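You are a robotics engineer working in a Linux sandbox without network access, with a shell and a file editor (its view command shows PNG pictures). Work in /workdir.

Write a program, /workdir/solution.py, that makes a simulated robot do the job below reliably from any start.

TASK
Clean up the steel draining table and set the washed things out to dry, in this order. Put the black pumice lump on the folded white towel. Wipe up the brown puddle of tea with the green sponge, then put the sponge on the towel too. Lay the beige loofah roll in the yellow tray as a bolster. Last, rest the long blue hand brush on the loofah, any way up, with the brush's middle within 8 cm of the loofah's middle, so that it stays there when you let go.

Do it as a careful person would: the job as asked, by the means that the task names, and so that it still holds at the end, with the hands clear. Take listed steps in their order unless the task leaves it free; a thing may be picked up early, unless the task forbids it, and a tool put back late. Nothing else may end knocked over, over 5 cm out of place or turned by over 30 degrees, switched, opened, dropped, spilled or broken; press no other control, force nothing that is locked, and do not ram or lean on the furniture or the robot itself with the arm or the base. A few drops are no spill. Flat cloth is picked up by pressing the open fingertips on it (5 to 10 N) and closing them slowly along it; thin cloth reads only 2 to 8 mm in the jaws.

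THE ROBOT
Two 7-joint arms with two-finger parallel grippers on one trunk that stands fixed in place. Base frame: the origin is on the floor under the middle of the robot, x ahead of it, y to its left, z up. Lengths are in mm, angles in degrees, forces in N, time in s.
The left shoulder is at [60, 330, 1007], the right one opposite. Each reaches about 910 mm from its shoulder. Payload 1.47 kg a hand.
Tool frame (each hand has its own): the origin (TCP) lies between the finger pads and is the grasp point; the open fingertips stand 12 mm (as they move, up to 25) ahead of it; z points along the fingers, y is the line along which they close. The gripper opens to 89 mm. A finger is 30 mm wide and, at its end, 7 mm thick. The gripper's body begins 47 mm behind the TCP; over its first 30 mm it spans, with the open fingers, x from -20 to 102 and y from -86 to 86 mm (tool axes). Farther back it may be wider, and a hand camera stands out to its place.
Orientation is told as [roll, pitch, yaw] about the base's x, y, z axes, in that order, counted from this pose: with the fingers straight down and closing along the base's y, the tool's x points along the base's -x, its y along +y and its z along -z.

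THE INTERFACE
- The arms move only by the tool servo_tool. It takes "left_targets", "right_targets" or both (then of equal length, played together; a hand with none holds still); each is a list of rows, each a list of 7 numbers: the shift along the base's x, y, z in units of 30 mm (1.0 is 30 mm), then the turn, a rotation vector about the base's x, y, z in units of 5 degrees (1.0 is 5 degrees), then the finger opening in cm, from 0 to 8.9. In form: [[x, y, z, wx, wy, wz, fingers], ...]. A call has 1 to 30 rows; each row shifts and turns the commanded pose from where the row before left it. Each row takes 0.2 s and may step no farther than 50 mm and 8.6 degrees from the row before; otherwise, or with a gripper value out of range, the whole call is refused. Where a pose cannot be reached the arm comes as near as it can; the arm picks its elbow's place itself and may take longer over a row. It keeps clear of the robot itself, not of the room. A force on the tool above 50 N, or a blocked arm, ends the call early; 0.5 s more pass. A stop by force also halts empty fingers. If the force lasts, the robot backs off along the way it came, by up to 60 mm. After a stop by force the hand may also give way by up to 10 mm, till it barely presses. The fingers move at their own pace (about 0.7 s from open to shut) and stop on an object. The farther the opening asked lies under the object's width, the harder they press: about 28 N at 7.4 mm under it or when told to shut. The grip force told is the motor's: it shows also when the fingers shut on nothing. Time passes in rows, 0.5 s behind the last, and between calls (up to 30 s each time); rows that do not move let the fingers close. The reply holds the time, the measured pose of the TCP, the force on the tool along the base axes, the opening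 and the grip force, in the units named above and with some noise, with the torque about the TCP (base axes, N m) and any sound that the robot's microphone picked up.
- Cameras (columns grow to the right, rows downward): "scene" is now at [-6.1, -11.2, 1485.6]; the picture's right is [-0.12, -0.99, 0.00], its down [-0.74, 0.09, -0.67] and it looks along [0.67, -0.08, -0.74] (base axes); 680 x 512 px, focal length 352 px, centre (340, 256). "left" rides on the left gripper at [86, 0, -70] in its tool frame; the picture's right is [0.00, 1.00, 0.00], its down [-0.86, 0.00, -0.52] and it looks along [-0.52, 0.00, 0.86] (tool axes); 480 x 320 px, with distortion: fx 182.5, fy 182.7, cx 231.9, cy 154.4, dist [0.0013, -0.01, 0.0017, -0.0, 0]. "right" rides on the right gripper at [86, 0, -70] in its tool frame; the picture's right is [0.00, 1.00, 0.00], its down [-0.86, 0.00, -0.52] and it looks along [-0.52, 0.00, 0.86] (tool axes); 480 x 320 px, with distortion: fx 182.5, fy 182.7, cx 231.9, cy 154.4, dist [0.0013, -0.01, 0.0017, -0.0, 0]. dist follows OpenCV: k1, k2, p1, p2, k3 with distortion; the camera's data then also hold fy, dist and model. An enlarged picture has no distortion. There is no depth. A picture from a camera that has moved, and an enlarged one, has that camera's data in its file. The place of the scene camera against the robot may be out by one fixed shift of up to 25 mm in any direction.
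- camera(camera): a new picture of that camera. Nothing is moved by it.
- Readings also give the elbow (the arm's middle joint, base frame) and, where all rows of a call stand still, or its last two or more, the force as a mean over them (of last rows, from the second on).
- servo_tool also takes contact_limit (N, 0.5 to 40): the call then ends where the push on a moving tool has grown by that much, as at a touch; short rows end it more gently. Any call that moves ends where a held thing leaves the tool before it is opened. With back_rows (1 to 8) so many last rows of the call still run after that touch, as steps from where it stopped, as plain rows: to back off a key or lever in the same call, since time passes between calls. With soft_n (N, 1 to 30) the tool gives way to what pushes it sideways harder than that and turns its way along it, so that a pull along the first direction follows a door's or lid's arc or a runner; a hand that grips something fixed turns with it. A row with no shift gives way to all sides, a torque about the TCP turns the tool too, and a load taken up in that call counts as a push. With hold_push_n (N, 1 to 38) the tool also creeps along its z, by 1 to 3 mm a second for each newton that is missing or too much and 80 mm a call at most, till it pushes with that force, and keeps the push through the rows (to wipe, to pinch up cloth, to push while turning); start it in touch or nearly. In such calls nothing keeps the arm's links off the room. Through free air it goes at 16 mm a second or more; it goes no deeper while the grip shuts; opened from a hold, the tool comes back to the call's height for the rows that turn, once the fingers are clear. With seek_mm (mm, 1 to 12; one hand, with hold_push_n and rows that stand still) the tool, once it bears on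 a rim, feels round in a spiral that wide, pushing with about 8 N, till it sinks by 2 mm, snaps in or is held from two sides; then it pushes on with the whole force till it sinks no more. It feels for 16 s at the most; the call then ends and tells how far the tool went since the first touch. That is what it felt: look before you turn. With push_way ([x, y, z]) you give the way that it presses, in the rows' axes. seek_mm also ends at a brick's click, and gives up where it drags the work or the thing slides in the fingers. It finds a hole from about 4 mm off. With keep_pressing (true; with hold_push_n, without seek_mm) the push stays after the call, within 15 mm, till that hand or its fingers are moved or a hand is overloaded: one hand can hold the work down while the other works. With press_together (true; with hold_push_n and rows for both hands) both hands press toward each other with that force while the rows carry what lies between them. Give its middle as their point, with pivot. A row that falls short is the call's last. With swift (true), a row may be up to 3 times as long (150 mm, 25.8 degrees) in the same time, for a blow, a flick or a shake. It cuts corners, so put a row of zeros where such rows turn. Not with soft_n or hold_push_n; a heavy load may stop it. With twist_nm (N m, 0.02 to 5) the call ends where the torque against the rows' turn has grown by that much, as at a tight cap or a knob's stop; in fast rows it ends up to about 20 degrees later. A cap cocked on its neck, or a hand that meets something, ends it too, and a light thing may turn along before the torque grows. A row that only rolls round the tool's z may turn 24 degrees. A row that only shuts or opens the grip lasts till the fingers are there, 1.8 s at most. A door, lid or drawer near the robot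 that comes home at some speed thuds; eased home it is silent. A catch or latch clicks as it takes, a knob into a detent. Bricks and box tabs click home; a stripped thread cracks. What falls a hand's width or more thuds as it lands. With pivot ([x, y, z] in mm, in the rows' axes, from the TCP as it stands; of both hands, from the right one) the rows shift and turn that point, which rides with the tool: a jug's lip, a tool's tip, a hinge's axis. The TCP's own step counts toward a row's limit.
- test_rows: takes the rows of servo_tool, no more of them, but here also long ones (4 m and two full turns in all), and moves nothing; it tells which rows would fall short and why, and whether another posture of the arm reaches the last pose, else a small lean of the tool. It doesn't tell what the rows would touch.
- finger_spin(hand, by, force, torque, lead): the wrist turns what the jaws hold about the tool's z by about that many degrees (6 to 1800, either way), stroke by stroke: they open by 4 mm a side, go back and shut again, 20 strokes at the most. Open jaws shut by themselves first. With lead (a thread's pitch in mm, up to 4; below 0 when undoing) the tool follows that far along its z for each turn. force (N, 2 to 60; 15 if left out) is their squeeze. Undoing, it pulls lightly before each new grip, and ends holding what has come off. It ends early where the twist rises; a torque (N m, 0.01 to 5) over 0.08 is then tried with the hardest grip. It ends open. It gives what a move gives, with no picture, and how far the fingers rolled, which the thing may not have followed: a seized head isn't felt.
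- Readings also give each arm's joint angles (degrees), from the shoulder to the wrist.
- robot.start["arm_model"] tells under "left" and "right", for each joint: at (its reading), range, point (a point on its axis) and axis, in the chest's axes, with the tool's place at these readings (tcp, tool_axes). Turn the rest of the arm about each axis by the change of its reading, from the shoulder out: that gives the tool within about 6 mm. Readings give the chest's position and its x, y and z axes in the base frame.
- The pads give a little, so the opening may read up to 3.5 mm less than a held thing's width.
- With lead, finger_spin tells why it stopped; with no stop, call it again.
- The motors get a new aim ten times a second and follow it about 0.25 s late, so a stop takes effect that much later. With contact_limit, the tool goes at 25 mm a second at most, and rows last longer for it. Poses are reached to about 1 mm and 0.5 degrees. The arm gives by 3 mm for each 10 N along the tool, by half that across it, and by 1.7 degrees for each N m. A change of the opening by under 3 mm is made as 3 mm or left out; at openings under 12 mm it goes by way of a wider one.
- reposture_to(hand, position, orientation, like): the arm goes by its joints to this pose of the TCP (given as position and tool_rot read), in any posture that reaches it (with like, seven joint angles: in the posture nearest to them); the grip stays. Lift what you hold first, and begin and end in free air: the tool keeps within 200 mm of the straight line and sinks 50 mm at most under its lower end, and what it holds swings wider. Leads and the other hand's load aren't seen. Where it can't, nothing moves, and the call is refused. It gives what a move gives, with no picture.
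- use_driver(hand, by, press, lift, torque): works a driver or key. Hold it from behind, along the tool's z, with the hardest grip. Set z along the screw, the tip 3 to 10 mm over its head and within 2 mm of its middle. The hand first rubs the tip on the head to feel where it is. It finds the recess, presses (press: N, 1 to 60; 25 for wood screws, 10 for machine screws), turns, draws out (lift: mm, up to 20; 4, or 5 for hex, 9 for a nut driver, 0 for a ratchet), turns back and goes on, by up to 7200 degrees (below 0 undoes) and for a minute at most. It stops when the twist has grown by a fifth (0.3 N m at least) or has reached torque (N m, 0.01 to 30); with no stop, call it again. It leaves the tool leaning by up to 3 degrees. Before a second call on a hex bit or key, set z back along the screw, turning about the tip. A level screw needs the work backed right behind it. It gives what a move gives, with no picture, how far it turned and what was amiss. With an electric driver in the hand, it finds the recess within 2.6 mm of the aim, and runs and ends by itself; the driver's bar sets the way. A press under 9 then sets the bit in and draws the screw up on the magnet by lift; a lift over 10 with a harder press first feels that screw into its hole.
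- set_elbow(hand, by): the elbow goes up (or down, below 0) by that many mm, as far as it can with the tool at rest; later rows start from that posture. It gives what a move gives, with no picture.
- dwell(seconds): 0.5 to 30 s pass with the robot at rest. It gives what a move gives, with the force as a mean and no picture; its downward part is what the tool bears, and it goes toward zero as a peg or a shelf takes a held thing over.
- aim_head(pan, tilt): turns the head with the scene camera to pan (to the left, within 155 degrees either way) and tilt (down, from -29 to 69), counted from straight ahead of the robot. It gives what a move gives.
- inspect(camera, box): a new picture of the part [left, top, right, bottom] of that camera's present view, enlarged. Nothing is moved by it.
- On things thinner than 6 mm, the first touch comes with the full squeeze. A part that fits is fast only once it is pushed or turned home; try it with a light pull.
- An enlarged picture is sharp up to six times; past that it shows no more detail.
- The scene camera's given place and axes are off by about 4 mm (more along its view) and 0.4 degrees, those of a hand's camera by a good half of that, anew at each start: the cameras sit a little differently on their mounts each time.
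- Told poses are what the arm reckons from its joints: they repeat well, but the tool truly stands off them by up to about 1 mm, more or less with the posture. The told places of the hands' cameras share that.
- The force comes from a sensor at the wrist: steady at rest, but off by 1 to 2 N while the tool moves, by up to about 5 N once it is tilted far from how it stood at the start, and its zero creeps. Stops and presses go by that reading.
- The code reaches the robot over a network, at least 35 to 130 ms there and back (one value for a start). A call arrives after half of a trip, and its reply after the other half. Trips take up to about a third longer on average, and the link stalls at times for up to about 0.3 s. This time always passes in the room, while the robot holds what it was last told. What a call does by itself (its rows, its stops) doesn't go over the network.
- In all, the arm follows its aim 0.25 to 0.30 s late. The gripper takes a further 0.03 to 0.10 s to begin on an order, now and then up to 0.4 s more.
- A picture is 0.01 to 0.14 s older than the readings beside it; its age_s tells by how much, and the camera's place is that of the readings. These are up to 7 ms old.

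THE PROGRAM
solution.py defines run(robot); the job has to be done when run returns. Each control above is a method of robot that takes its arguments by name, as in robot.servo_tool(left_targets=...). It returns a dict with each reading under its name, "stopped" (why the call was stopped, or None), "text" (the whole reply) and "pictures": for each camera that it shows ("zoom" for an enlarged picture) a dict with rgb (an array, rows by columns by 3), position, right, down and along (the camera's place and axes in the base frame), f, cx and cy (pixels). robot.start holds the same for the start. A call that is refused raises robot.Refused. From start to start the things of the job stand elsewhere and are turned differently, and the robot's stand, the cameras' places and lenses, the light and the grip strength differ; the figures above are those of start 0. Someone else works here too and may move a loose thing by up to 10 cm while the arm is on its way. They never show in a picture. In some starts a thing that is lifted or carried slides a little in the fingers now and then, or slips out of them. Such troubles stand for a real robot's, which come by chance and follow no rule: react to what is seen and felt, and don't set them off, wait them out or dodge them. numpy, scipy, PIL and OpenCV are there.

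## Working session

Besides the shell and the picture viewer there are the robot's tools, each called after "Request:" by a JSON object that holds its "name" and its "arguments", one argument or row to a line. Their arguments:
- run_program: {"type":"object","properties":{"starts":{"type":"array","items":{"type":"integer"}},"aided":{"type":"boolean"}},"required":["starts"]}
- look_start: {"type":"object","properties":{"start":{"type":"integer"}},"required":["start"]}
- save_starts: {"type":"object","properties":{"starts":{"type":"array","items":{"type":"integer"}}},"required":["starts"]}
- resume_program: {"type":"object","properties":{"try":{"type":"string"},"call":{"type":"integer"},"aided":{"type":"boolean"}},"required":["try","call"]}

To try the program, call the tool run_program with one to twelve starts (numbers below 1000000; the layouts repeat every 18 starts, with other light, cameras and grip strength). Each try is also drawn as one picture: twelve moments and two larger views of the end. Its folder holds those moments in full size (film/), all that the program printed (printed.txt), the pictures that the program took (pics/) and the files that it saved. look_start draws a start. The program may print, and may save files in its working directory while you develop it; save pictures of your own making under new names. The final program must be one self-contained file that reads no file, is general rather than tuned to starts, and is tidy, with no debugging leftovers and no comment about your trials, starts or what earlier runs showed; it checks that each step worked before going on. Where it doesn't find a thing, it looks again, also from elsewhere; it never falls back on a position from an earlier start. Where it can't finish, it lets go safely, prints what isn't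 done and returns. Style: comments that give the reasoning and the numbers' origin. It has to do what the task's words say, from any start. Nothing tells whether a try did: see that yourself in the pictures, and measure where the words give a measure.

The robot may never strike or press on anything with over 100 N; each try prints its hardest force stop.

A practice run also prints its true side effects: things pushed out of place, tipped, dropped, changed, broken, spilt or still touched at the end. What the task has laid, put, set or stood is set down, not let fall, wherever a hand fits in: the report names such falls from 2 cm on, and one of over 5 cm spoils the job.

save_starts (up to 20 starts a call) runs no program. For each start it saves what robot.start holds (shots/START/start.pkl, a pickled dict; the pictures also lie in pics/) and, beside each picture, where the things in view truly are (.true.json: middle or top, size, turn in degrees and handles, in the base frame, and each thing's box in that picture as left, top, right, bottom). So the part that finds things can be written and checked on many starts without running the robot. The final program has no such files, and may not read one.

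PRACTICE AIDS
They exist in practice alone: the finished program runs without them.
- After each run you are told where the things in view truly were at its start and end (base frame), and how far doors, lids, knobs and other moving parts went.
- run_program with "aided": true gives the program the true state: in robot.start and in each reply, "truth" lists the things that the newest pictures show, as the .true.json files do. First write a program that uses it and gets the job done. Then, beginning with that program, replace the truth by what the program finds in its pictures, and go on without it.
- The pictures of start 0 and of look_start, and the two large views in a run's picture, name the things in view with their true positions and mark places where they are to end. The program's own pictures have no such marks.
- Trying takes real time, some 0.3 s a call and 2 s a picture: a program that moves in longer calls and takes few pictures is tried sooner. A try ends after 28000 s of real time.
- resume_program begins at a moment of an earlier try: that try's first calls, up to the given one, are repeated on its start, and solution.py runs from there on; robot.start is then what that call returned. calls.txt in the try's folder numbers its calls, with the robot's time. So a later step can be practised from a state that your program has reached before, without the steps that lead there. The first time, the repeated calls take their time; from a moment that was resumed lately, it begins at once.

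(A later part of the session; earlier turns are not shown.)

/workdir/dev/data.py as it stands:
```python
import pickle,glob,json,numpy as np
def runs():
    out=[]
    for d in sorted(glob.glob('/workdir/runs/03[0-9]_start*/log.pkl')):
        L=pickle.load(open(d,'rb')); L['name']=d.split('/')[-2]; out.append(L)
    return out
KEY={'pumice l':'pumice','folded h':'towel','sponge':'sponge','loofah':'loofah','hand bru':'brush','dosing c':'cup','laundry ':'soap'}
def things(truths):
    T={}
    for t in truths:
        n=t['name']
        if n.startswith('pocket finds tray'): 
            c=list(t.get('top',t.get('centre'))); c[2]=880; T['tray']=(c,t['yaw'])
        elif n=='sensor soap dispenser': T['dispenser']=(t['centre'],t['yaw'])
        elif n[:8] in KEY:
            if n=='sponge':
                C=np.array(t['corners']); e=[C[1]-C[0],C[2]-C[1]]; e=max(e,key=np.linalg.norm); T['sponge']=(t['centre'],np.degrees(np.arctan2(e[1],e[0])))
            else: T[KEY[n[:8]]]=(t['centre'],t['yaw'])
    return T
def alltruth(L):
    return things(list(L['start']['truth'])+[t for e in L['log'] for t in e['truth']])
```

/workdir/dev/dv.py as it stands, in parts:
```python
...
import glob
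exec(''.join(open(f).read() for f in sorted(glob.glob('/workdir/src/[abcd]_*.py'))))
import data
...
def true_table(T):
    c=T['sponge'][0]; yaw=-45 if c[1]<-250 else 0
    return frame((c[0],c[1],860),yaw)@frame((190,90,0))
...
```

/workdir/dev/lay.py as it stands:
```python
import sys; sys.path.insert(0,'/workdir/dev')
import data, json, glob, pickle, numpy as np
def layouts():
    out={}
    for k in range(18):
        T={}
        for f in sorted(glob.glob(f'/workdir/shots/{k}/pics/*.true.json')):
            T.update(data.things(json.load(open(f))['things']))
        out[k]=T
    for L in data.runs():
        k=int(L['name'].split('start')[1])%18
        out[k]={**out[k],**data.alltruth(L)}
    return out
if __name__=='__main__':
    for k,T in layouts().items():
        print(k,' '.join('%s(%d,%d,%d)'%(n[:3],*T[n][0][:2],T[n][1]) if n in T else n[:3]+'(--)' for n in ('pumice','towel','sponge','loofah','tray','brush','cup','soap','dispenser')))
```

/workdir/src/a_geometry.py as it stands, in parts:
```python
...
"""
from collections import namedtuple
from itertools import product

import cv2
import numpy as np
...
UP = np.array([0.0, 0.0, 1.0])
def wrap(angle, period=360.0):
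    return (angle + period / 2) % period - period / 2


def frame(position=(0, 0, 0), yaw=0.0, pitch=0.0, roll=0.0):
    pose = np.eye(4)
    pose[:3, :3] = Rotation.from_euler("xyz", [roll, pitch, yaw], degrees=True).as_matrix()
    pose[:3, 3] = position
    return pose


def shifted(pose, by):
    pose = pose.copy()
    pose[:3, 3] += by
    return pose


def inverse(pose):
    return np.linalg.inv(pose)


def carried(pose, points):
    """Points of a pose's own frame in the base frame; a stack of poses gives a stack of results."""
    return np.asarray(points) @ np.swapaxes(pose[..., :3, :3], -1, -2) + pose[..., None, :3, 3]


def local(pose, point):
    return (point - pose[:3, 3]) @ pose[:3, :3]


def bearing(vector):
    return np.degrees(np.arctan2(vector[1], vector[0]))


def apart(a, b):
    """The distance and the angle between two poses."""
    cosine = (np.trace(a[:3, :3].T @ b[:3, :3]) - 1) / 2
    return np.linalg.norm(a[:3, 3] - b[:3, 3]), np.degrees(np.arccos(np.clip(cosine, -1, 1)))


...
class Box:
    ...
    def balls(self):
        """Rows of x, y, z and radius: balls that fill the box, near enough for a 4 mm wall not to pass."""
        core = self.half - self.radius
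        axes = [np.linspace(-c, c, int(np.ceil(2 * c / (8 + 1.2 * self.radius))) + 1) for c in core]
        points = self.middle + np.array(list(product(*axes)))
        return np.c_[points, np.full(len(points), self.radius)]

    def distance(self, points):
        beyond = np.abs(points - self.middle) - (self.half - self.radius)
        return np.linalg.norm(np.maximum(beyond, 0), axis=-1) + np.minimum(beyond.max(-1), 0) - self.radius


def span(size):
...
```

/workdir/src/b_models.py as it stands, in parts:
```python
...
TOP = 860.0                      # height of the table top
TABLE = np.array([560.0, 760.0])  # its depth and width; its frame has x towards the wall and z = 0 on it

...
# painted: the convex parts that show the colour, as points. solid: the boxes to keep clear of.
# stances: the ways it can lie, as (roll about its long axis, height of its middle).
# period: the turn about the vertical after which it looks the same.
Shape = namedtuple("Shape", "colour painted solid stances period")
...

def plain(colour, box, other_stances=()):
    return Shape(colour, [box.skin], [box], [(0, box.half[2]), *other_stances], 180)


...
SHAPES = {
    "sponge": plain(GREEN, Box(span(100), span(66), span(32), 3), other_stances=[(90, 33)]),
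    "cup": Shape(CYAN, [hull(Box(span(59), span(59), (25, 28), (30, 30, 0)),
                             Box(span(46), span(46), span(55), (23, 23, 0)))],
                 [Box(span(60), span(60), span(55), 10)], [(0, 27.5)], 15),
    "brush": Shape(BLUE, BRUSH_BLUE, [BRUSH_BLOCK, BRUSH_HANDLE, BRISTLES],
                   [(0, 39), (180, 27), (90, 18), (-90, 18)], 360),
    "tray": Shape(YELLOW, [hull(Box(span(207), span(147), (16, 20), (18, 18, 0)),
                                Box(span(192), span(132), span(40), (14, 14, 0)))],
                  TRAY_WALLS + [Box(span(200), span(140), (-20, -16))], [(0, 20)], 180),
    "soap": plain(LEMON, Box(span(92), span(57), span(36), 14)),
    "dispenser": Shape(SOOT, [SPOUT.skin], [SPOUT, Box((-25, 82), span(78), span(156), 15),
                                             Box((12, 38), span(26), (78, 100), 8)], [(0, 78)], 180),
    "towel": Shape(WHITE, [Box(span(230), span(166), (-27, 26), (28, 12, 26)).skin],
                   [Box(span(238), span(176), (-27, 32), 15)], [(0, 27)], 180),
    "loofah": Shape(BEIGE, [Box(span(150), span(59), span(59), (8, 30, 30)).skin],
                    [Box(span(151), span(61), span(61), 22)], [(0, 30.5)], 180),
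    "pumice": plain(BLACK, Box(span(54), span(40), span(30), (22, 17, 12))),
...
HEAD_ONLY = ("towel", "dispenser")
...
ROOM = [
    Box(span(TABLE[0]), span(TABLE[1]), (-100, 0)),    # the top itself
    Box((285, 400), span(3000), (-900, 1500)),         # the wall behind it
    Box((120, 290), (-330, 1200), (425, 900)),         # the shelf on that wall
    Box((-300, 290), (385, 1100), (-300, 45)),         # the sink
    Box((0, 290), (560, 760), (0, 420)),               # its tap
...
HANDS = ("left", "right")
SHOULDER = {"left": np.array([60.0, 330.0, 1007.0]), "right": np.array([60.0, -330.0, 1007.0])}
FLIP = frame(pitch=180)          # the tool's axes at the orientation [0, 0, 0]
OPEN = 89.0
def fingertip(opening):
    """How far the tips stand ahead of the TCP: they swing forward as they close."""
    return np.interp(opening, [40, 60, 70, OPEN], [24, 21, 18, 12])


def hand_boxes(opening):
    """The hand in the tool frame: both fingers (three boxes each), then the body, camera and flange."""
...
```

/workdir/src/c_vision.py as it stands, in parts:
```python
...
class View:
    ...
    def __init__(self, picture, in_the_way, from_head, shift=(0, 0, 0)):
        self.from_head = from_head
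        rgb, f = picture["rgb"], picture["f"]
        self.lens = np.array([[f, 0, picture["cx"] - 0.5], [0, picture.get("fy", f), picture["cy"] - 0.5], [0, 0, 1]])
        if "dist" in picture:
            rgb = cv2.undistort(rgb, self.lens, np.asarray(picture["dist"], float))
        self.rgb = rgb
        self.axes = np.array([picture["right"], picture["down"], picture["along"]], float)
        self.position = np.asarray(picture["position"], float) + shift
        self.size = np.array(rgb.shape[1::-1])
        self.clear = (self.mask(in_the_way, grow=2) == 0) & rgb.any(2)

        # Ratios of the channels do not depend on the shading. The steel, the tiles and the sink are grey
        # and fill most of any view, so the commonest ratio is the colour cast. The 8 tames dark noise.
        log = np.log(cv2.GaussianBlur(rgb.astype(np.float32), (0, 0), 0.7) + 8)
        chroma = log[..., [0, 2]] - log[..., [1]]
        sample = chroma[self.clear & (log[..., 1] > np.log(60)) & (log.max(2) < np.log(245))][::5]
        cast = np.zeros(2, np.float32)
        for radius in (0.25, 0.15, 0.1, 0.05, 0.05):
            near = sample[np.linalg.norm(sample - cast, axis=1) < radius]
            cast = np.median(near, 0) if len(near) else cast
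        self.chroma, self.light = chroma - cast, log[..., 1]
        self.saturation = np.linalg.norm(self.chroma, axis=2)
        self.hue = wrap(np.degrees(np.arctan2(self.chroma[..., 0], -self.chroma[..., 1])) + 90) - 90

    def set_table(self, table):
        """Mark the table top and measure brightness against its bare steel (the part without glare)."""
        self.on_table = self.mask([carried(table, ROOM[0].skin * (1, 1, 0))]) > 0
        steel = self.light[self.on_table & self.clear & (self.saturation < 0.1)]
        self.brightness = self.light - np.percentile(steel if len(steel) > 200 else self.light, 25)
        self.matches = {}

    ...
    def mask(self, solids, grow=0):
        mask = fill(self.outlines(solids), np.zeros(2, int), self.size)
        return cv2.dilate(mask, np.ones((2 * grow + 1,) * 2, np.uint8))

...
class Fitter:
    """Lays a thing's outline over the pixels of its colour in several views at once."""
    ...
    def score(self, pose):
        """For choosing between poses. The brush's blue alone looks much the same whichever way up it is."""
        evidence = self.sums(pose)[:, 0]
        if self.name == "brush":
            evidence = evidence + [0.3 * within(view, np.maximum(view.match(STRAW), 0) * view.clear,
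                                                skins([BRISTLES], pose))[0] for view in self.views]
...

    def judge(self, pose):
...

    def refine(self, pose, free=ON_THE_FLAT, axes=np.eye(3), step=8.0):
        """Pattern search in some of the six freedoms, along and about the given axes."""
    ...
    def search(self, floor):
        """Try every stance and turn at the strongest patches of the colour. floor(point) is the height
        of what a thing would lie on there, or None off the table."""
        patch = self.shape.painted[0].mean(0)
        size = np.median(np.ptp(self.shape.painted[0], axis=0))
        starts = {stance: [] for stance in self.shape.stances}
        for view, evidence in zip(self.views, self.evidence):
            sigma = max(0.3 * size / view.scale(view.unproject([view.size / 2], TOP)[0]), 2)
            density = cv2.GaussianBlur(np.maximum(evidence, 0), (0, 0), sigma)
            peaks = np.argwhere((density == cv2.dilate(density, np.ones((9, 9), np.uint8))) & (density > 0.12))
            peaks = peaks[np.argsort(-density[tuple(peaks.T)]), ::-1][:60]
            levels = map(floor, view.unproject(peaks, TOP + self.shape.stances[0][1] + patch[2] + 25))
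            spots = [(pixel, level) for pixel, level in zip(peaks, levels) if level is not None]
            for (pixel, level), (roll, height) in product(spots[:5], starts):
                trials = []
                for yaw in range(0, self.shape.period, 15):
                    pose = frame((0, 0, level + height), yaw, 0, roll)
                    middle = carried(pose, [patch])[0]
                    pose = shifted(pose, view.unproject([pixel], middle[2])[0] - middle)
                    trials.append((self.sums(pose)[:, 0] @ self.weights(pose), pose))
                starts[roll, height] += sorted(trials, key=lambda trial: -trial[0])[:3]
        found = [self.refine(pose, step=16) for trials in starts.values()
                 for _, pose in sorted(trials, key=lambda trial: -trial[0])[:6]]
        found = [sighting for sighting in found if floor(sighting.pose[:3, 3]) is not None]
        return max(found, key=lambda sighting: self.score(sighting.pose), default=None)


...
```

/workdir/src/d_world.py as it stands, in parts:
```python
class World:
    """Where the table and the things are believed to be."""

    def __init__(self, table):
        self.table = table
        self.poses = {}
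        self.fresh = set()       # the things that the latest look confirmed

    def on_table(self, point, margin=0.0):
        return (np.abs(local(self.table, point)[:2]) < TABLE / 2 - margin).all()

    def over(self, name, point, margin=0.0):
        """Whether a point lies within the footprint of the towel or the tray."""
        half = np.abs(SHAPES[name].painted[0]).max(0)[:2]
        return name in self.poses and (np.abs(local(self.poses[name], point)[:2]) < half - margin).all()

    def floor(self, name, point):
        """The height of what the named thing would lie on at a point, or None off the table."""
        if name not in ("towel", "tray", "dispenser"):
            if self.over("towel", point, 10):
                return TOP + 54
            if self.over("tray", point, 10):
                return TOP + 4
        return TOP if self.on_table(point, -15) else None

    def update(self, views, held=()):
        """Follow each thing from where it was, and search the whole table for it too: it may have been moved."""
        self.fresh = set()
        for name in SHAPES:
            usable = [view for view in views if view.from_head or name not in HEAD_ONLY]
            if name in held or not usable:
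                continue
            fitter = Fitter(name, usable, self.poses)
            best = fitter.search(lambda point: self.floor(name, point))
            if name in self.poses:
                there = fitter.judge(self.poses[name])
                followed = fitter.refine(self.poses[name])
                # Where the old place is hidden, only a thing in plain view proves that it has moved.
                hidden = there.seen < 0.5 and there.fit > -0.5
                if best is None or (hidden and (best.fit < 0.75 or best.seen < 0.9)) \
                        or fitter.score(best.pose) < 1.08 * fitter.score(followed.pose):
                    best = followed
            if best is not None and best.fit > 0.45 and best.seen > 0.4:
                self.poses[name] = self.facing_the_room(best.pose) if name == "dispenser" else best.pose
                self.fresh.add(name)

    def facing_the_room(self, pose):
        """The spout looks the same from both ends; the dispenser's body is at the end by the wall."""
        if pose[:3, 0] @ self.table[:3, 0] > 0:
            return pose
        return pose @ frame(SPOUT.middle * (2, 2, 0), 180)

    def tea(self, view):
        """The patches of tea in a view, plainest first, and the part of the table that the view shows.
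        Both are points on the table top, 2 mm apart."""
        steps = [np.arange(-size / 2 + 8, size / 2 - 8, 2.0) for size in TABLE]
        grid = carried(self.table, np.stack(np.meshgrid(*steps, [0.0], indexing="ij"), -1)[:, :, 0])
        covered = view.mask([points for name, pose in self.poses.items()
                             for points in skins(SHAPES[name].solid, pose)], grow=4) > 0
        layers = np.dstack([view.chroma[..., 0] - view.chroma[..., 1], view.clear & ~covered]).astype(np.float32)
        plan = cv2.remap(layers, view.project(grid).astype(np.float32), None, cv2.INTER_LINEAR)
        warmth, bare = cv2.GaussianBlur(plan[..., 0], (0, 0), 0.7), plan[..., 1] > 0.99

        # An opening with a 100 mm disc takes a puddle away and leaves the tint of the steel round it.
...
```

```bash
cd /workdir && python3 - <<'EOF'
s=open('src/a_geometry.py').read()
s=s.replace('''from collections import namedtuple
from itertools import product
''','''from collections import namedtuple
from functools import lru_cache
from itertools import product
''')
s=s.replace('''    def distance(self, points):
        beyond = np.abs(points - self.middle) - (self.half - self.radius)
        return np.linalg.norm(np.maximum(beyond, 0), axis=-1) + np.minimum(beyond.max(-1), 0) - self.radius

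''','''
''').replace("self.radius)]\n\n\n\ndef span","self.radius)]\n\n\ndef span")
open('src/a_geometry.py','w').write(s)

s=open('src/b_models.py').read()
s=s.replace('''# stances: the ways it can lie, as (roll about its long axis, height of its middle).
''','''# stances: the ways it can lie, as its pose over a point of the surface.
''')
s=s.replace('''    return Shape(colour, [box.skin], [box], [(0, box.half[2]), *other_stances], 180)
''','''    return Shape(colour, [box.skin], [box], [stance(box.half[2]), *other_stances], 180)
''')
s=s.replace('''def plain(colour''','''def stance(height, roll=0.0, pitch=0.0):
    return frame(height * UP, 0, pitch, roll)


def plain(colour''')
s=s.replace("other_stances=[(90, 33)]","other_stances=[stance(33, 90)]").replace("[(0, 27.5)]","[stance(27.5)]")
s=s.replace("[(0, 39), (180, 27), (90, 18), (-90, 18)]","[stance(39), stance(30, 180, 2.6), stance(18, 90), stance(18, -90)]")
s=s.replace("[(0, 20)]","[stance(20)]").replace("[(0, 78)]","[stance(78)]").replace("[(0, 27)]","[stance(27)]").replace("[(0, 30.5)]","[stance(30.5)]")
open('src/b_models.py','w').write(s)

s=open('src/c_vision.py').read()
s=s.replace("starts = {stance: [] for stance in self.shape.stances}","starts = [[] for _ in self.shape.stances]")
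s=s.replace("TOP + self.shape.stances[0][1] + patch[2] + 25","TOP + self.shape.stances[0][2, 3] + patch[2] + 25")
s=s.replace("for (pixel, level), (roll, height) in product(spots[:5], starts):","for (pixel, level), (lying, kept) in product(spots[:5], zip(self.shape.stances, starts)):")
s=s.replace("pose = frame((0, 0, level + height), yaw, 0, roll)","pose = frame(level * UP, yaw) @ lying")
s=s.replace("starts[roll, height] += sorted(","kept += sorted(").replace("for trials in starts.values()","for trials in starts")
open('src/c_vision.py','w').write(s)
EOF
cat > src/e_plan.py <<'EOF'


# ---------------------------------------------------------------------------------------------------
# Planning. All costs are on one scale: 1 is a slight drawback, 5 a serious one.
# ---------------------------------------------------------------------------------------------------

NEVER = np.inf
STAND_OFF = 90.0          # a hand comes in straight along its fingers from this far
HOVER = 60.0              # a thing comes straight down from this high: its underside clears the tray's rim
BRUSH_BALANCE = 48.0      # its centre of mass lies this far from its middle, towards the head

# tool: the TCP's pose in the thing's frame. width: the thing's width between the pads.
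# squeeze: the opening to ask for.
Grip = namedtuple("Grip", "tool width squeeze cost")
Hold = namedtuple("Hold", "hand grip")
Goal = namedtuple("Goal", "pose floor cost")       # floor: the height of what the thing is to lie on
# The first hold takes the thing, the last sets it down. If they differ, the hands meet with the thing
# at the pose `meeting`.
Route = namedtuple("Route", "cost first meeting last goal")


def other(hand):
    return HANDS[1 - HANDS.index(hand)]


def backed(tool, by):
    return shifted(tool, -by * tool[:3, 2])


def reach(hand, poses, tools):
    """Stretch and twist of an arm for each tool pose (rows) on a thing at each pose (columns).

    Stretch is the distance from the shoulder to the wrist, which lies 247 mm behind the TCP and 76 mm to
    one side; it is 649 at most. Twist is about what the last joint reads; that turns 175 either way.
    """
    shoulder = carried(inverse(poses), [SHOULDER[hand]])[:, 0]
    x, y, z = np.moveaxis(-247 * UP - carried(inverse(tools), shoulder), -1, 0)
    return np.hypot(z, np.hypot(x, y) - 76), np.degrees(np.arctan2(y, x))


def reach_of(hand, tool):
    return np.ravel(reach(hand, tool[None], np.eye(4)[None]))


def strain(hand, poses, tools):
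    """The cost of those postures, with room left in every limit for the moves just before and after."""
    stretch, twist = reach(hand, poses, tools)
    upwards = tools[:, :3, 2] @ poses[:, 2, :3].T
    possible = (stretch > 270) & (stretch < 630) & (np.abs(twist) < 140) & (upwards < 0.15)
    return np.where(possible, ((stretch - 455) / 135) ** 6 + (twist / 100) ** 4, NEVER)


def crowding(margin):
    """The cost of passing this near to something. Places are seen to about 4 mm."""
    return (max(12 - margin, 0) / 3.5) ** 2 if margin > 1 else NEVER


@lru_cache(None)
def hand_balls(opening):
    return np.vstack([box.balls() for box in hand_boxes(opening)])


@lru_cache(None)
def thing_balls(name):
    return np.vstack([box.balls() for box in SHAPES[name].solid])


def placed(pose, balls):
    return np.c_[carried(pose, balls[:, :3]), balls[:, 3]]


class Obstacles:
    """Boxes at poses, and how near a set of balls comes to them."""

    def __init__(self, solids):
        self.frames = inverse(np.array([pose @ frame(box.middle) for pose, box in solids]))
        self.radii = np.array([[box.radius] for _, box in solids])
        self.cores = np.array([[box.half - box.radius] for _, box in solids])

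    def clearance(self, balls, *poses):
        balls = np.vstack([placed(pose, balls) for pose in poses])
        beyond = np.abs(carried(self.frames, balls[:, :3])) - self.cores
        distance = np.linalg.norm(np.maximum(beyond, 0), axis=-1) + np.minimum(beyond.max(-1), 0)
        return (distance - self.radii - balls[:, 3]).min()


@lru_cache(None)
def grips(name):
    """The ways to hold a thing: at a point, from a side (roll), closing along a direction (yaw), with the
    fingers' lowest corner some depth past that point, and with the hand tilted in the plane of the pads."""
    if name == "pumice":        # its tips stay 4 mm above the table
        ways = [((0, 0, 0), 0, yaw, 11, 40 + 14 * abs(np.sin(np.radians(yaw))), 25, abs(np.sin(np.radians(yaw))))
                for yaw in range(0, 360, 30)]
    elif name == "sponge":      # pinched by a third (7 N), with 8 mm of it free below the tips to wipe with
        ways = [((0, 0, 0), roll, yaw, depth, width, 0.64 * width, 0)
                for roll, depth, width in ((0, 8, 66), (-90, 15, 32)) for yaw in (0, 180)]
    elif name == "loofah":      # round, so the tips go well past its axis
        ways = [((x, 0, 0), roll, yaw, 16, 61, 52, abs(x) / 25 + abs(roll) / 20)
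                for x in (0, -25, 25) for roll in (0, -15, 15, -30, 30) for yaw in (0, 180)]
    else:                       # by the block; from the bristles' side the tips end 2 mm short of its back
        sides = (0, 0, 8, 36), (0, 180, 22, 36), (-7, 90, 12, 63), (-7, -90, 12, 63)
        ways = [((x, 0, z), roll, yaw, depth, width, width - 16, ((x - BRUSH_BALANCE) / 30) ** 2 + (width > 36) * 3)
                for x in (5, 25, 48, 68, 90) for z, roll, depth, width in sides for yaw in (0, 180)]
    thing = Obstacles([(np.eye(4), box) for box in SHAPES[name].solid])
    found = []
    for (point, roll, yaw, depth, width, squeeze, cost), tilt in product(ways, (-15, 0, 12, 22, 32, 42)):
        # The middle of a pad lies 10 mm behind its tip and 15 mm from its edges.
        pad = 10 * np.cos(np.radians(tilt)) + 15 * abs(np.sin(np.radians(tilt))) - depth
        tool = backed(frame(point, roll=roll) @ frame(pad * UP, yaw, tilt) @ FLIP, fingertip(width) - 10)
        if thing.clearance(hand_balls(OPEN), tool) > 4:
            found.append(Grip(tool, width, squeeze, cost + (tilt / 32) ** 2))
    return found


def release_opening(grip):
    """Wide enough to draw off the thing: the brush's bristles flare 8 mm wider than its block."""
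    return min(round(grip.width) + 20, OPEN)


def cheapest(costs, extra, patience=400):
    """The entry of an array of costs that is least once extra(*index), which is slow, is added to it."""
    best = NEVER, None
    for flat in np.argsort(costs, axis=None)[:patience]:
        index = np.unravel_index(flat, costs.shape)
        if costs[index] >= best[0]:
            break
        best = min(best, (costs[index] + extra(*index), index), key=lambda entry: entry[0])
    return best


def coordinates(tool):
    """Position, lean from the vertical (a rotation vector) and spin. Moving evenly in these never swings
    the hand further over than it is at either end."""
    axis = np.cross(tool[:3, 2], UP)
    lean = axis / max(np.linalg.norm(axis), 1e-9) * np.degrees(np.arccos(np.clip(-tool[2, 2], -1, 1)))
    upright = Rotation.from_rotvec(-lean, degrees=True).as_matrix() @ tool[:3, :3] @ FLIP[:3, :3]
    return np.r_[tool[:3, 3], lean, bearing(upright[:, 0])]


def ends(hand, start, goal, twist):
    """The coordinates of two poses, with the spin going the way round that the last joint allows."""
    a, b = coordinates(start), coordinates(goal)
    twist += wrap(reach_of(hand, start)[1] - twist)
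    turn = reach_of(hand, goal)[1] - twist
    b[6] = a[6] + turn + wrap(b[6] - a[6] - turn)
    return a, b


def sweep(corners, step=32.0, turn=6.5):
    """Tool poses along the lines through some coordinates, a row apart, starting and ending gently."""
    corners = np.array(corners)
    change = np.diff(corners, axis=0)
    length = np.maximum(np.linalg.norm(change[:, :3], axis=1) / step,
                        (np.linalg.norm(change[:, 3:6], axis=1) + np.abs(change[:, 6])) / turn) + 1e-6
    count = int(np.ceil(length.sum()))
    shares = np.r_[0, 0.3, 0.7, np.ones(count - 1), 0.7, 0.3] if count > 1 else np.r_[0, 1]
    at = np.cumsum(shares) / shares.sum() * length.sum()
    poses = []
    for row in np.transpose([np.interp(at, np.r_[0, np.cumsum(length)], column) for column in corners.T]):
        pose = frame(row[:3], row[6]) @ FLIP
        pose[:3, :3] = Rotation.from_rotvec(row[3:6], degrees=True).as_matrix() @ pose[:3, :3]
        poses.append(pose)
    return poses


def into_reach(hand, tool, low=290.0, high=636.0):
    """The pose, slid on the level towards or away from the shoulder until the arm reaches it."""
    for _ in range(12):
        stretch = reach_of(hand, tool)[0]
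        outwards = (backed(tool, 247)[:3, 3] - SHOULDER[hand]) * (1, 1, 0)
        tool = shifted(tool, outwards / np.linalg.norm(outwards) * (np.clip(stretch, low, high) - stretch))
    return tool


class Planner:
    """Chooses hands, grips, places and paths for one thing (or none) among all the others."""

    def __init__(self, world, name, refused=()):
        self.world, self.name, self.refused = world, name, refused
        self.solids = [(world.table, box) for box in ROOM]
        self.solids += [(pose, box) for thing, pose in world.poses.items() if thing != name
                        for box in SHAPES[thing].solid]
        self.above = lru_cache(None)(self.above)

    def above(self, floor):
        """The obstacles for a thing on some floor: all but what it lies on and what is lower still."""
        return Obstacles([(pose, box) for pose, box in self.solids
                          if carried(pose, box.skin)[:, 2].max() > floor + 8])

    def allowed(self, hand, tool, grip, floor):
        """Whether the shut fingers stay off the floor, and the arm has not failed at this pose before."""
        balls = placed(tool, hand_balls(round(grip.width)))
        return (balls[:, 2] - balls[:, 3]).min() > floor and not any(
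            hand == tried and np.less(apart(tool, pose), (30, 14)).all() for tried, pose in self.refused)

    def taking(self, hold):
        """The cost of taking the thing up, and the opening that best shares the room inside and outside."""
        pose = self.world.poses[self.name]
        tool, floor = pose @ hold.grip.tool, self.world.floor(self.name, pose[:3, 3]) or TOP
        if not self.allowed(hold.hand, tool, hold.grip, floor):
            return NEVER, OPEN
        way_in = [backed(tool, by) for by in (0, 25, 55, STAND_OFF)]
        openings = {min(round(hold.grip.width) + spare, OPEN) for spare in (12, 18, 24, 34)}
        margin, opening = max((min((opening - hold.grip.width) / 2,
                                   self.above(floor).clearance(hand_balls(opening), *way_in)), opening)
                              for opening in openings)
        return crowding(margin), opening

    def leaving(self, hold, goal):
        """The cost of setting the thing down and drawing the hand away."""
        tool, obstacles = goal.pose @ hold.grip.tool, self.above(goal.floor)
        if not self.allowed(hold.hand, tool, hold.grip, goal.floor):
            return NEVER
        ways = [tool, backed(tool, 40), backed(tool, STAND_OFF), shifted(tool, HOVER * UP)]
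        return crowding(min(obstacles.clearance(hand_balls(release_opening(hold.grip)), *ways),
                            obstacles.clearance(thing_balls(self.name), goal.pose, shifted(goal.pose, HOVER * UP))))

    @staticmethod
    def sharing(given, taken):
        """The cost of two hands on one thing, the one coming in and the other going off."""
        giver = Obstacles([(backed(given.tool, by), box) for by in (0, 40) for box in hand_boxes(OPEN - 20)])
        margin = giver.clearance(hand_balls(OPEN - 20), taken.tool, backed(taken.tool, 40))
        return crowding(margin + 3)      # the hands know each other's place better than that of any thing

    def route(self, goals, hold=None, via=None):
        """The best way to one of the goals, or to a place on the table from which they are easier to reach.
        hold: how the thing is held, if it is. via: poses of which the first hand must also reach one."""
        routes = [self.one_leg(goals, hold, via)]
        if routes[0].cost > 9:       # a second grip and set-down are worth it only to avoid serious drawbacks
            relay = self.one_leg(self.staging(goals), hold, via)
            routes.append(relay._replace(cost=relay.cost + 7))
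        return min(routes, key=lambda route: route.cost)

    def one_leg(self, goals, hold, via):
        ways = grips(self.name) + ([hold.grip] if hold else [])
        holds = [Hold(hand, grip) for hand in HANDS for grip in ways]
        tools, own = np.array([grip.tool for grip in ways]), np.array([way.grip.cost for way in holds])

        def strains(poses):
            return np.vstack([strain(hand, np.array(poses), tools) for hand in HANDS])

        if not goals:
            return Route(NEVER, None, None, None, None)
        if hold:
            take = np.array([0 if way.hand == hold.hand and way.grip is hold.grip else NEVER for way in holds])
        else:
            take = own + strains([self.world.poses[self.name]])[:, 0]
            take += [self.taking(way)[0] if cost < NEVER else 0 for way, cost in zip(holds, take)]
        if via is not None:
            take += strains(via).min(1)
        leave = strains([goal.pose for goal in goals]) + [goal.cost for goal in goals]

        @lru_cache(None)
        def best_goal(k):
            return cheapest(leave[k], lambda g: self.leaving(holds[k], goals[g]), patience=40)

        def route_of(cost, first, meeting, last):
            return Route(cost, holds[first], meeting, holds[last], goals[best_goal(last)[1][0]])

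        least = leave.min(1)
        cost, index = cheapest(take + least, lambda k: best_goal(k)[0] - least[k])
        best = route_of(cost, index[0], None, index[0]) if index else Route(NEVER, None, None, None, None)
        if self.name != "brush":       # nothing else has room for two hands
            return best

        # The hands meet over the table, as low as they can: what slips then does not fall far.
        spots = list(product((-150, -80, -10), range(-200, 201, 80), (165, 205, 245)))
        turns = [frame(yaw=yaw, roll=roll) for yaw in range(0, 360, 30) for roll in range(0, 360, 30)]
        meetings = np.array([self.world.table @ shifted(turn, spot) for spot in spots for turn in turns])
        meet = strains(meetings).astype(np.float32) + (meetings[:, 2, 3] - TOP - 165) / 200

        @lru_cache(None)
        def best_meeting(first, last):
            shared = self.sharing(holds[first].grip, holds[last].grip)
            cost, index = cheapest(meet[first] + meet[last] + shared, patience=30,
                                   extra=lambda m: self.meeting(meetings[m], holds[first], holds[last]))
            return cost, index and meetings[index]

        both = np.not_equal.outer(*[[way.hand for way in holds]] * 2)
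        fresh = np.array([not hold or way.grip is not hold.grip for way in holds])
        pairs = np.where(both & fresh, take[:, None] + own + least + 3, NEVER)
        cost, index = cheapest(pairs, lambda first, last: best_goal(last)[0] - least[last]
                               + best_meeting(first, last)[0], patience=1500)
        return route_of(cost, index[0], best_meeting(*index)[1], index[1]) if cost < best.cost else best

    def meeting(self, pose, *holds):
        """The cost of the hands' meeting with the thing at a pose. They keep 30 mm more room than at a grip."""
        margins = [self.above(0).clearance(thing_balls(self.name), pose)]
        for hand, grip in holds:
            tool = pose @ grip.tool
            if not self.allowed(hand, tool, grip, TOP) or reach_of(hand, backed(tool, STAND_OFF))[0] < 310:
                return NEVER
            margins.append(self.above(0).clearance(hand_balls(OPEN - 20), tool, backed(tool, STAND_OFF)))
        return crowding(min(margins) - 30)

    def staging(self, goals=None):
        """Free, dry places on the table, costed by how easily the goals are reached from them."""
        shape, balls, obstacles = SHAPES[self.name], thing_balls(self.name), self.above(TOP)
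        # The brush lies on its bristles or its back; the others stay the way up that they are.
        lying = shape.stances[:2] if self.name == "brush" else [self.world.stance_of(self.name)]
        places = []
        for x, y, yaw in product(range(-220, 221, 40), range(-320, 321, 40), range(0, 360, 30)):
            for way_up in lying:
                pose = self.world.table @ frame((x, y, 0), yaw) @ way_up
                corners = carried(pose, shape.solid[0].skin[::8])
                if self.world.on_table(corners, 45) and not self.world.near_tea(corners, 30):
                    room = obstacles.clearance(balls[::3], pose)
                    if room > 20:
                        places.append(Goal(pose, TOP, max(70 - room, 0) / 15))
        if not goals or not places:
            return places
        tools, own = np.array([grip.tool for grip in grips(self.name)]), [grip.cost for grip in grips(self.name)]
        onward = np.full(len(places), NEVER)
        for hand in HANDS:
            leave = strain(hand, np.array([goal.pose for goal in goals]), tools) + [goal.cost for goal in goals]
            take = strain(hand, np.array([place.pose for place in places]), tools)
            onward = np.minimum(onward, (take + (leave.min(1) + own)[:, None]).min(0))
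        return [place._replace(cost=place.cost + cost) for place, cost in zip(places, onward) if cost < NEVER]

    def strokes(self, hold, wet):
        """Lanes for the sponge (each a list of its poses) that cover the wet points and touch nothing."""
        lying, obstacles = self.world.stance_of("sponge"), self.above(TOP)
        balls = np.vstack([placed(hold.grip.tool, hand_balls(round(hold.grip.width))), thing_balls("sponge")])
        best = NEVER, []
        for yaw, inset in product(range(0, 360, 15), (28, 38)):
            axes = frame(wet.mean(0), bearing(self.world.table[:3, 0]) + yaw)
            points = local(axes, wet)[:, :2]
            low, high = points.min(0), points.max(0)
            spread = max((high[0] - low[0]) / 2 - inset, 5)
            missed, lanes, cost = np.ones(len(wet), bool), [], 0
            for x in (low[0] + high[0]) / 2 + np.linspace(-spread, spread, 2 + int(spread // 30)):
                ys = np.arange(low[1] - 20, high[1] + 30, 10)
                poses = np.array([axes @ frame((x, y, 0)) @ lying for y in ys])
                strains = strain(hold.hand, poses, hold.grip.tool[None])[0]
                free = [effort < NEVER and self.world.on_table(pose[:3, 3], 30)
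                        and obstacles.clearance(balls, pose) > 7 for pose, effort in zip(poses, strains)]
                run = max(np.split(np.arange(len(ys)), np.flatnonzero(np.diff(free)) + 1),
                          key=lambda part: len(part) * free[part[0]])
                if free[run[0]]:
                    lanes.append(poses[run])
                    cost = max(cost, strains[run].max() + (len(ys) - len(run)) / 4)
                    # The pinched sponge is 100 x 44 mm; count on 8 mm less all round.
                    missed &= (np.abs(points[:, 0] - x) > 42) | (points[:, 1] < ys[run[0]] - 14) \
                        | (points[:, 1] > ys[run[-1]] + 14)
            if lanes:
                best = min(best, (cost + 60 * missed.mean() + inset / 50, lanes), key=lambda entry: entry[0])
        return best[1]

    def path(self, hand, start, goal, twist, balls, more_solids):
        """Tool poses from start to goal that keep the balls (in the tool's frame) 25 mm from everything,
        or as near to that as the two ends allow. The lowest and straightest such way is taken."""
        obstacles = Obstacles(self.solids + more_solids)
        a, b = ends(hand, start, goal, twist)
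        room = [obstacles.clearance(balls, pose) for pose in (start, goal)]
        low, high = np.sort([290, 636, reach_of(hand, start)[0], reach_of(hand, goal)[0]])[[0, -1]]
        best = -NEVER, None
        for lift, back in sorted(product((None, 0, 35, 70, 105, 140, 180), (0, 60, 130)),
                                 key=lambda way: (way[0] or 0) + 2 * way[1]):
            pull = np.r_[-back * self.world.table[:3, 0], np.zeros(4)]
            over_a, over_b = a.copy(), b.copy()
            if lift is not None:
                over_a[2] = over_b[2] = max(a[2], b[2]) + lift
            poses = [into_reach(hand, pose, low, high)
                     for pose in sweep([a, over_a, over_a + pull, over_b + pull, over_b, b])]
            spare = min(obstacles.clearance(balls, pose) - min(
                25, *(near + 0.3 * np.linalg.norm((pose - end)[:2, 3]) for near, end in zip(room, (start, goal))))
                for pose in poses)
            best = max(best, (spare, poses), key=lambda entry: entry[0])
            if spare > -2:
                break
        return best[1] if best[0] > -15 else None
EOF
```

```text
(no output)
```

```bash
cd /workdir && python3 - <<'EOF'
s=open('src/d_world.py').read()
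i=s.index('    def facing_the_room')
s='''

class World:
    """Where the table, the things and the tea are believed to be."""

    def __init__(self, table):
        self.table = table
        self.poses = {}
        self.fresh = set()               # the things that the latest look confirmed
        self.wet = np.zeros((0, 3))      # points of the puddle

    def on_table(self, points, margin=0.0):
        return (np.abs(local(self.table, points)[..., :2]) < TABLE / 2 - margin).all()

    def over(self, name, points, margin=0.0):
        """Whether points lie within the footprint of the towel, the tray or the loofah."""
        half = np.abs(SHAPES[name].painted[0]).max(0)[:2]
        return name in self.poses and (np.abs(local(self.poses[name], points)[..., :2]) < half - margin).all()

    def near_tea(self, points, margin):
        return (np.linalg.norm(self.wet[::7, None, :2] - points[:, :2], axis=-1) < margin).any()

    def floor(self, name, point):
        """The height of what the named thing would lie on at a point, or None off the table."""
        if name not in ("towel", "tray", "dispenser"):
            if self.over("towel", point, 10):
                return TOWEL_TOP
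            if self.over("tray", point, 10):
                return TRAY_FLOOR
        return TOP if self.on_table(point, -15) else None

    def stance_of(self, name):
        return max(SHAPES[name].stances, key=lambda lying: lying[2, :3] @ self.poses[name][2, :3])

    def update(self, views, held=None):
        """Follow each thing from where it was, and search the whole table for it too: it may have been moved."""
        self.fresh = set()
        for name in SHAPES:
            usable = [view for view in views if view.from_head or name not in HEAD_ONLY]
            if name == held or not usable:
                continue
            fitter = Fitter(name, usable, self.poses)
            best = fitter.search(lambda point: self.floor(name, point))
            if name in self.poses:
                there = fitter.judge(self.poses[name])
                followed = fitter.refine(self.poses[name])
                # Where the old place is hidden, only a thing in plain view proves that it has moved.
                hidden = there.seen < 0.5 and there.fit > -0.5
                if best is None or (hidden and (best.fit < 0.75 or best.seen < 0.9)) \\
                        or fitter.score(best.pose) < 1.08 * fitter.score(followed.pose):
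                    best = followed
            if best is not None and best.fit > 0.45 and best.seen > 0.4:
                self.poses[name] = self.facing_the_room(best.pose) if name == "dispenser" else best.pose
                self.fresh.add(name)

'''+s[i:]
open('src/d_world.py','w').write(s)
s=open('src/b_models.py').read()
s=s.replace('''TABLE = np.array''','''TOWEL_TOP = TOP + 54
TRAY_FLOOR = TOP + 4
TABLE = np.array''',1)
open('src/b_models.py','w').write(s)
s=open('src/c_vision.py').read()
s=s.replace('''    def set_table(self, table):''','''    def hide(self, solids):
        self.clear &= self.mask(solids, grow=2) == 0

    def set_table(self, table):''')
s=s.replace('''        self.clear = (self.mask(in_the_way, grow=2) == 0) & rgb.any(2)
''','''        self.clear = rgb.any(2)
        self.hide(in_the_way)
''')
open('src/c_vision.py','w').write(s)
EOF
cat > src/f_goals.py <<'EOF'


def on_towel(world, name):
    """Places on either half of the towel, so that the pumice and the sponge each get one."""
    towel, lying = world.poses["towel"], world.stance_of(name)
    return [Goal(frame((*carried(towel, [(x, y, 0)])[0, :2], TOWEL_TOP), yaw) @ lying, TOWEL_TOP,
                 ((abs(x) - 48) / 12) ** 2 + (y / 16) ** 2)
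            for x in (-62, -48, -34, 34, 48, 62) for y in (-20, 0, 20) for yaw in range(0, 360, 15)]


def on_loofah(loofah):
    """The brush on its flat back, along the roll. Its centre of mass is then close to the roll's middle and
    its own middle some 70 mm from there. Its handle clears the tray, so the loofah alone bears it."""
    level = frame(loofah[:3, 3], bearing(loofah[:3, 0]))
    return [Goal(level @ frame(yaw=yaw) @ frame((-38, 0, 30.5 + 24), roll=180), loofah[2, 3] + 30.5, 0)
            for yaw in (0, 180)]


def in_tray(world):
    """The loofah in the tray's middle, slanted a little if that makes it easier to lay the brush on it."""
    tray, goals = world.poses["tray"], []
    tools = np.array([grip.tool for grip in grips("brush")])
    own = np.array([grip.cost for grip in grips("brush")])
    for slant in (0, -8, 8, -16, 16):
        pose = frame((*tray[:2, 3], TRAY_FLOOR + 30.5), bearing(tray[:3, 0]) + slant)
        brush = np.array([goal.pose for goal in on_loofah(pose)])
        later = min(12, *((strain(hand, brush, tools).min(1) + own).min() for hand in HANDS))
        goals += [Goal(pose @ frame(yaw=yaw, roll=roll), TRAY_FLOOR, (slant / 10) ** 2 + later / 2 + abs(roll) / 30)
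                  for yaw in (0, 180) for roll in (0, -15, 15, -30, 30)]
    least = min(goal.cost for goal in goals)
    return [goal._replace(cost=goal.cost - least) for goal in goals]
EOF
sed -i 's#src/\[abcd\]_#src/[a-f]_#' dev/dv.py
cat > dev/p1.py <<'EOF'
exec(open('/workdir/dev/dv.py').read())
import lay,time
def mkworld(T):
    W=true_table(T); w=World(W)
    T=dict(T)
    if 'soap' not in T: T['soap']=(carried(W,[(190,20,18)])[0],bearing(W[:3,0])-90)
    if 'dispenser' not in T: T['dispenser']=(carried(W,[(160,260,78)])[0],bearing(W[:3,0])-90)
    for n,(c,y) in T.items():
        w.poses[n]=frame((c[0],c[1],860),y+(90 if n=='dispenser' else 0))@SHAPES[n].stances[0]
    g=np.array([(x,y,0) for x in range(-42,43,2) for y in range(-33,34,2) if (x/42)**2+(y/33)**2<1])
    w.wet=carried(W,g+(-197,48,0))
    return w
def gdesc(h,P):
    T=P@h.grip.tool; s,t=reach_of(h.hand,T)
    return '%s[x%.0f w%.0f lean%.0f st%.0f tw%.0f]'%(h.hand[0].upper(),h.grip.tool[0,3],h.grip.width,np.degrees(np.arccos(-T[2,2])),s,t)
def go(w,name,goals,via=None):
    for leg in range(3):
        t=time.time(); P=Planner(w,name); G=goals(); r=P.route(G,via=via)
        if r.cost==NEVER: print('   ',name,'NO ROUTE'); return
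        fin=any(r.goal is g for g in G)
        print('   ',name,'%.1f'%r.cost,gdesc(r.first,w.poses[name]),'take%.1f/%d'%P.taking(r.first),
          '' if r.meeting is None else 'MEET %s yaw%.0f %s %s'%(r.meeting[:3,3].round(),bearing(r.meeting[:3,0]),gdesc(r.first,r.meeting),gdesc(r.last,r.meeting)),
          gdesc(r.last,r.goal.pose),'leave%.1f'%P.leaving(r.last,r.goal),r.goal.pose[:3,3].round(),'gc%.1f'%r.goal.cost,'' if fin else 'RELAY','%.1fs'%(time.time()-t))
        if via is not None:
            t=time.time(); L=P.strokes(r.first,w.wet); print('      lanes',[(local(w.table,l[0][:3,3])[:2].round().tolist(),local(w.table,l[-1][:3,3])[:2].round().tolist()) for l in L],'%.1fs'%(time.time()-t)); w.wet=w.wet[:0]; via=None
        w.poses[name]=r.goal.pose
        if fin: return
if __name__=='__main__':
  print({n:len(grips(n)) for n in ('pumice','sponge','loofah','brush')},len(hand_balls(89)))
  for k,T in lay.layouts().items():
    if sys.argv[1:] and str(k) not in sys.argv[1:]: continue
    print(k); w=mkworld(T)
    go(w,'pumice',lambda:on_towel(w,'pumice'))
    go(w,'sponge',lambda:on_towel(w,'sponge'),via=np.array([frame(w.wet.mean(0)+16*UP,y) for y in range(0,360,30)]))
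    go(w,'loofah',lambda:in_tray(w))
    go(w,'brush',lambda:on_loofah(w.poses['loofah']))
EOF
python3 dev/p1.py 0 1 2 3 10 13
```

```text
{'pumice': 72, 'sponge': 24, 'loofah': 164, 'brush': 194} 181
0
    pumice 8.7 L[x0 w52 lean0 st525 tw87] take0.0/76  L[x0 w52 lean0 st435 tw-6] leave0.0 [510. 130. 875.] gc0.2 RELAY 0.9s
    pumice 0.2 R[x-3 w40 lean12 st529 tw-17] take0.0/74  R[x-3 w40 lean12 st507 tw2] leave0.0 [ 668. -350.  929.] gc0.0  0.5s
    sponge 0.2 R[x-2 w66 lean12 st393 tw48] take0.0/89  R[x-2 w66 lean12 st509 tw-8] leave0.0 [ 664. -254.  930.] gc0.0  0.1s
      lanes [([-163.0, 1.0], [-248.0, 86.0]), ([-150.0, 14.0], [-235.0, 99.0])] 0.7s
    loofah 2.6 L[x-19 w61 lean32 st506 tw16] take0.3/85  L[x-19 w61 lean32 st566 tw5] leave0.0 [735.  31. 894.] gc0.0  0.2s
    brush 6.6 R[x32 w36 lean32 st582 tw-20] take0.1/60 MEET [ 680.   10. 1025.] yaw180 R[x32 w36 lean90 st420 tw-3] L[x73 w36 lean90 st401 tw3] L[x73 w36 lean22 st560 tw5] leave0.0 [771.  18. 949.] gc0.0  0.7s
1
    pumice 3.0 L[x4 w47 lean22 st310 tw78] take0.0/71  L[x4 w47 lean22 st553 tw4] leave0.0 [ 522. -200.  929.] gc0.0  0.2s
    sponge 0.2 R[x-2 w66 lean12 st435 tw37] take0.0/89  R[x-2 w66 lean12 st474 tw2] leave0.0 [ 618. -200.  930.] gc0.0  0.1s
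      lanes [([-163.0, 1.0], [-248.0, 86.0]), ([-150.0, 14.0], [-235.0, 99.0])] 0.7s
    loofah 1.6 L[x-2 w61 lean12 st496 tw65] take0.0/89  L[x-2 w61 lean12 st585 tw-72] leave0.0 [689. 123. 894.] gc0.2  0.4s
    brush 10.6 R[x99 w36 lean42 st610 tw68] take0.0/70 MEET [ 680.  110. 1025.] yaw180 R[x99 w36 lean90 st415 tw-10] L[x53 w36 lean90 st404 tw2] L[x53 w36 lean22 st583 tw-74] leave0.0 [690.  85. 949.] gc0.0  1.9s
2
    pumice 2.5 R[x-4 w47 lean22 st559 tw31] take1.3/65  R[x-4 w47 lean22 st490 tw-4] leave0.0 [ 696. -289.  929.] gc0.0  0.4s
    sponge 1.3 R[x-3 w66 lean22 st364 tw51] take0.0/89  R[x-3 w66 lean22 st576 tw-1] leave0.1 [ 786. -323.  930.] gc0.0  0.2s
      lanes [([-163.0, 1.0], [-248.0, 86.0]), ([-150.0, 14.0], [-235.0, 99.0])] 0.7s
    loofah 0.9 L[x4 w61 lean22 st485 tw10] take0.0/89  L[x4 w61 lean22 st572 tw23] leave0.0 [713.  18. 894.] gc0.0  0.3s
    brush 7.9 R[x59 w36 lean42 st596 tw-20] take0.0/70 MEET [ 610.   10. 1025.] yaw0 R[x59 w36 lean90 st430 tw-4] L[x20 w36 lean90 st423 tw3] L[x20 w36 lean22 st570 tw23] leave0.0 [675.  21. 949.] gc0.0  0.8s
3
    pumice 0.8 R[x5 w40 lean22 st528 tw-1] take0.0/74  R[x5 w40 lean22 st564 tw-3] leave0.0 [ 773. -294.  929.] gc0.0  0.4s
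    sponge 1.6 R[x-5 w66 lean32 st351 tw51] take0.0/89  R[x-5 w66 lean32 st566 tw7] leave0.0 [ 805. -204.  930.] gc0.0  0.1s
      lanes [([-202.0, -3.0], [-202.0, 107.0]), ([-192.0, -3.0], [-192.0, 47.0])] 0.7s
    loofah 1.8 L[x-4 w61 lean26 st472 tw11] take0.1/85  L[x-4 w61 lean22 st520 tw34] leave0.0 [663.  52. 894.] gc0.5  0.3s
    brush 7.0 R[x75 w36 lean32 st555 tw-26] take1.3/54 MEET [ 540. -100. 1025.] yaw-120 R[x75 w36 lean90 st519 tw-2] L[x22 w36 lean90 st400 tw-41] L[x22 w36 lean12 st560 tw32] leave0.0 [625.  49. 949.] gc0.0  0.7s
10
    pumice 1.3 R[x3 w47 lean15 st541 tw71] take0.0/81  R[x3 w47 lean15 st351 tw-1] leave0.0 [ 212. -586.  929.] gc0.0  0.5s
    sponge 3.0 R[x2 w66 lean15 st300 tw31] take0.0/89  R[x2 w66 lean15 st336 tw-4] leave0.0 [ 274. -512.  930.] gc0.0  0.0s
      lanes [([-202.0, -3.0], [-202.0, 107.0]), ([-192.0, 77.0], [-192.0, 107.0])] 0.7s
    loofah 0.3 R[x-2 w61 lean12 st543 tw4] take0.0/89  R[x-2 w61 lean12 st386 tw45] leave0.0 [ 538. -354.  894.] gc0.0  0.2s
    brush 12.0 R[x53 w36 lean22 st441 tw-58] take0.0/70  R[x53 w36 lean22 st438 tw-68] leave0.0 [ 439. -736.  899.] gc4.1 RELAY 12.0s
    brush 12.1 R[x53 w36 lean22 st438 tw-68] take0.0/70  R[x53 w36 lean22 st438 tw-68] leave0.0 [ 439. -736.  899.] gc4.1 RELAY 12.0s
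    brush 12.1 R[x53 w36 lean22 st438 tw-68] take0.0/70  R[x53 w36 lean22 st438 tw-68] leave0.0 [ 439. -736.  899.] gc4.1 RELAY 11.6s
13
    pumice 2.1 R[x-0 w54 lean22 st580 tw-33] take0.0/88  R[x-0 w54 lean22 st420 tw8] leave0.0 [ 618. -250.  929.] gc0.0  0.3s
    sponge 0.1 R[x0 w66 lean0 st453 tw40] take0.0/89  R[x0 w66 lean0 st433 tw5] leave0.0 [ 522. -250.  930.] gc0.0  0.1s
      lanes [([-196.0, -7.0], [-224.0, 99.0]), ([-171.0, -0.0], [-199.0, 106.0])] 0.6s
    loofah 2.0 L[x-6 w61 lean32 st524 tw86] take0.0/85  L[x-6 w61 lean32 st544 tw-76] leave0.0 [660.  80. 894.] gc0.0  0.4s
    brush 6.4 R[x73 w36 lean22 st554 tw-25] take0.3/60 MEET [ 610.  220. 1025.] yaw180 R[x73 w36 lean90 st455 tw-4] L[x28 w36 lean90 st415 tw2] L[x28 w36 lean12 st589 tw-68] leave0.0 [660.  42. 949.] gc0.0  1.0s
```

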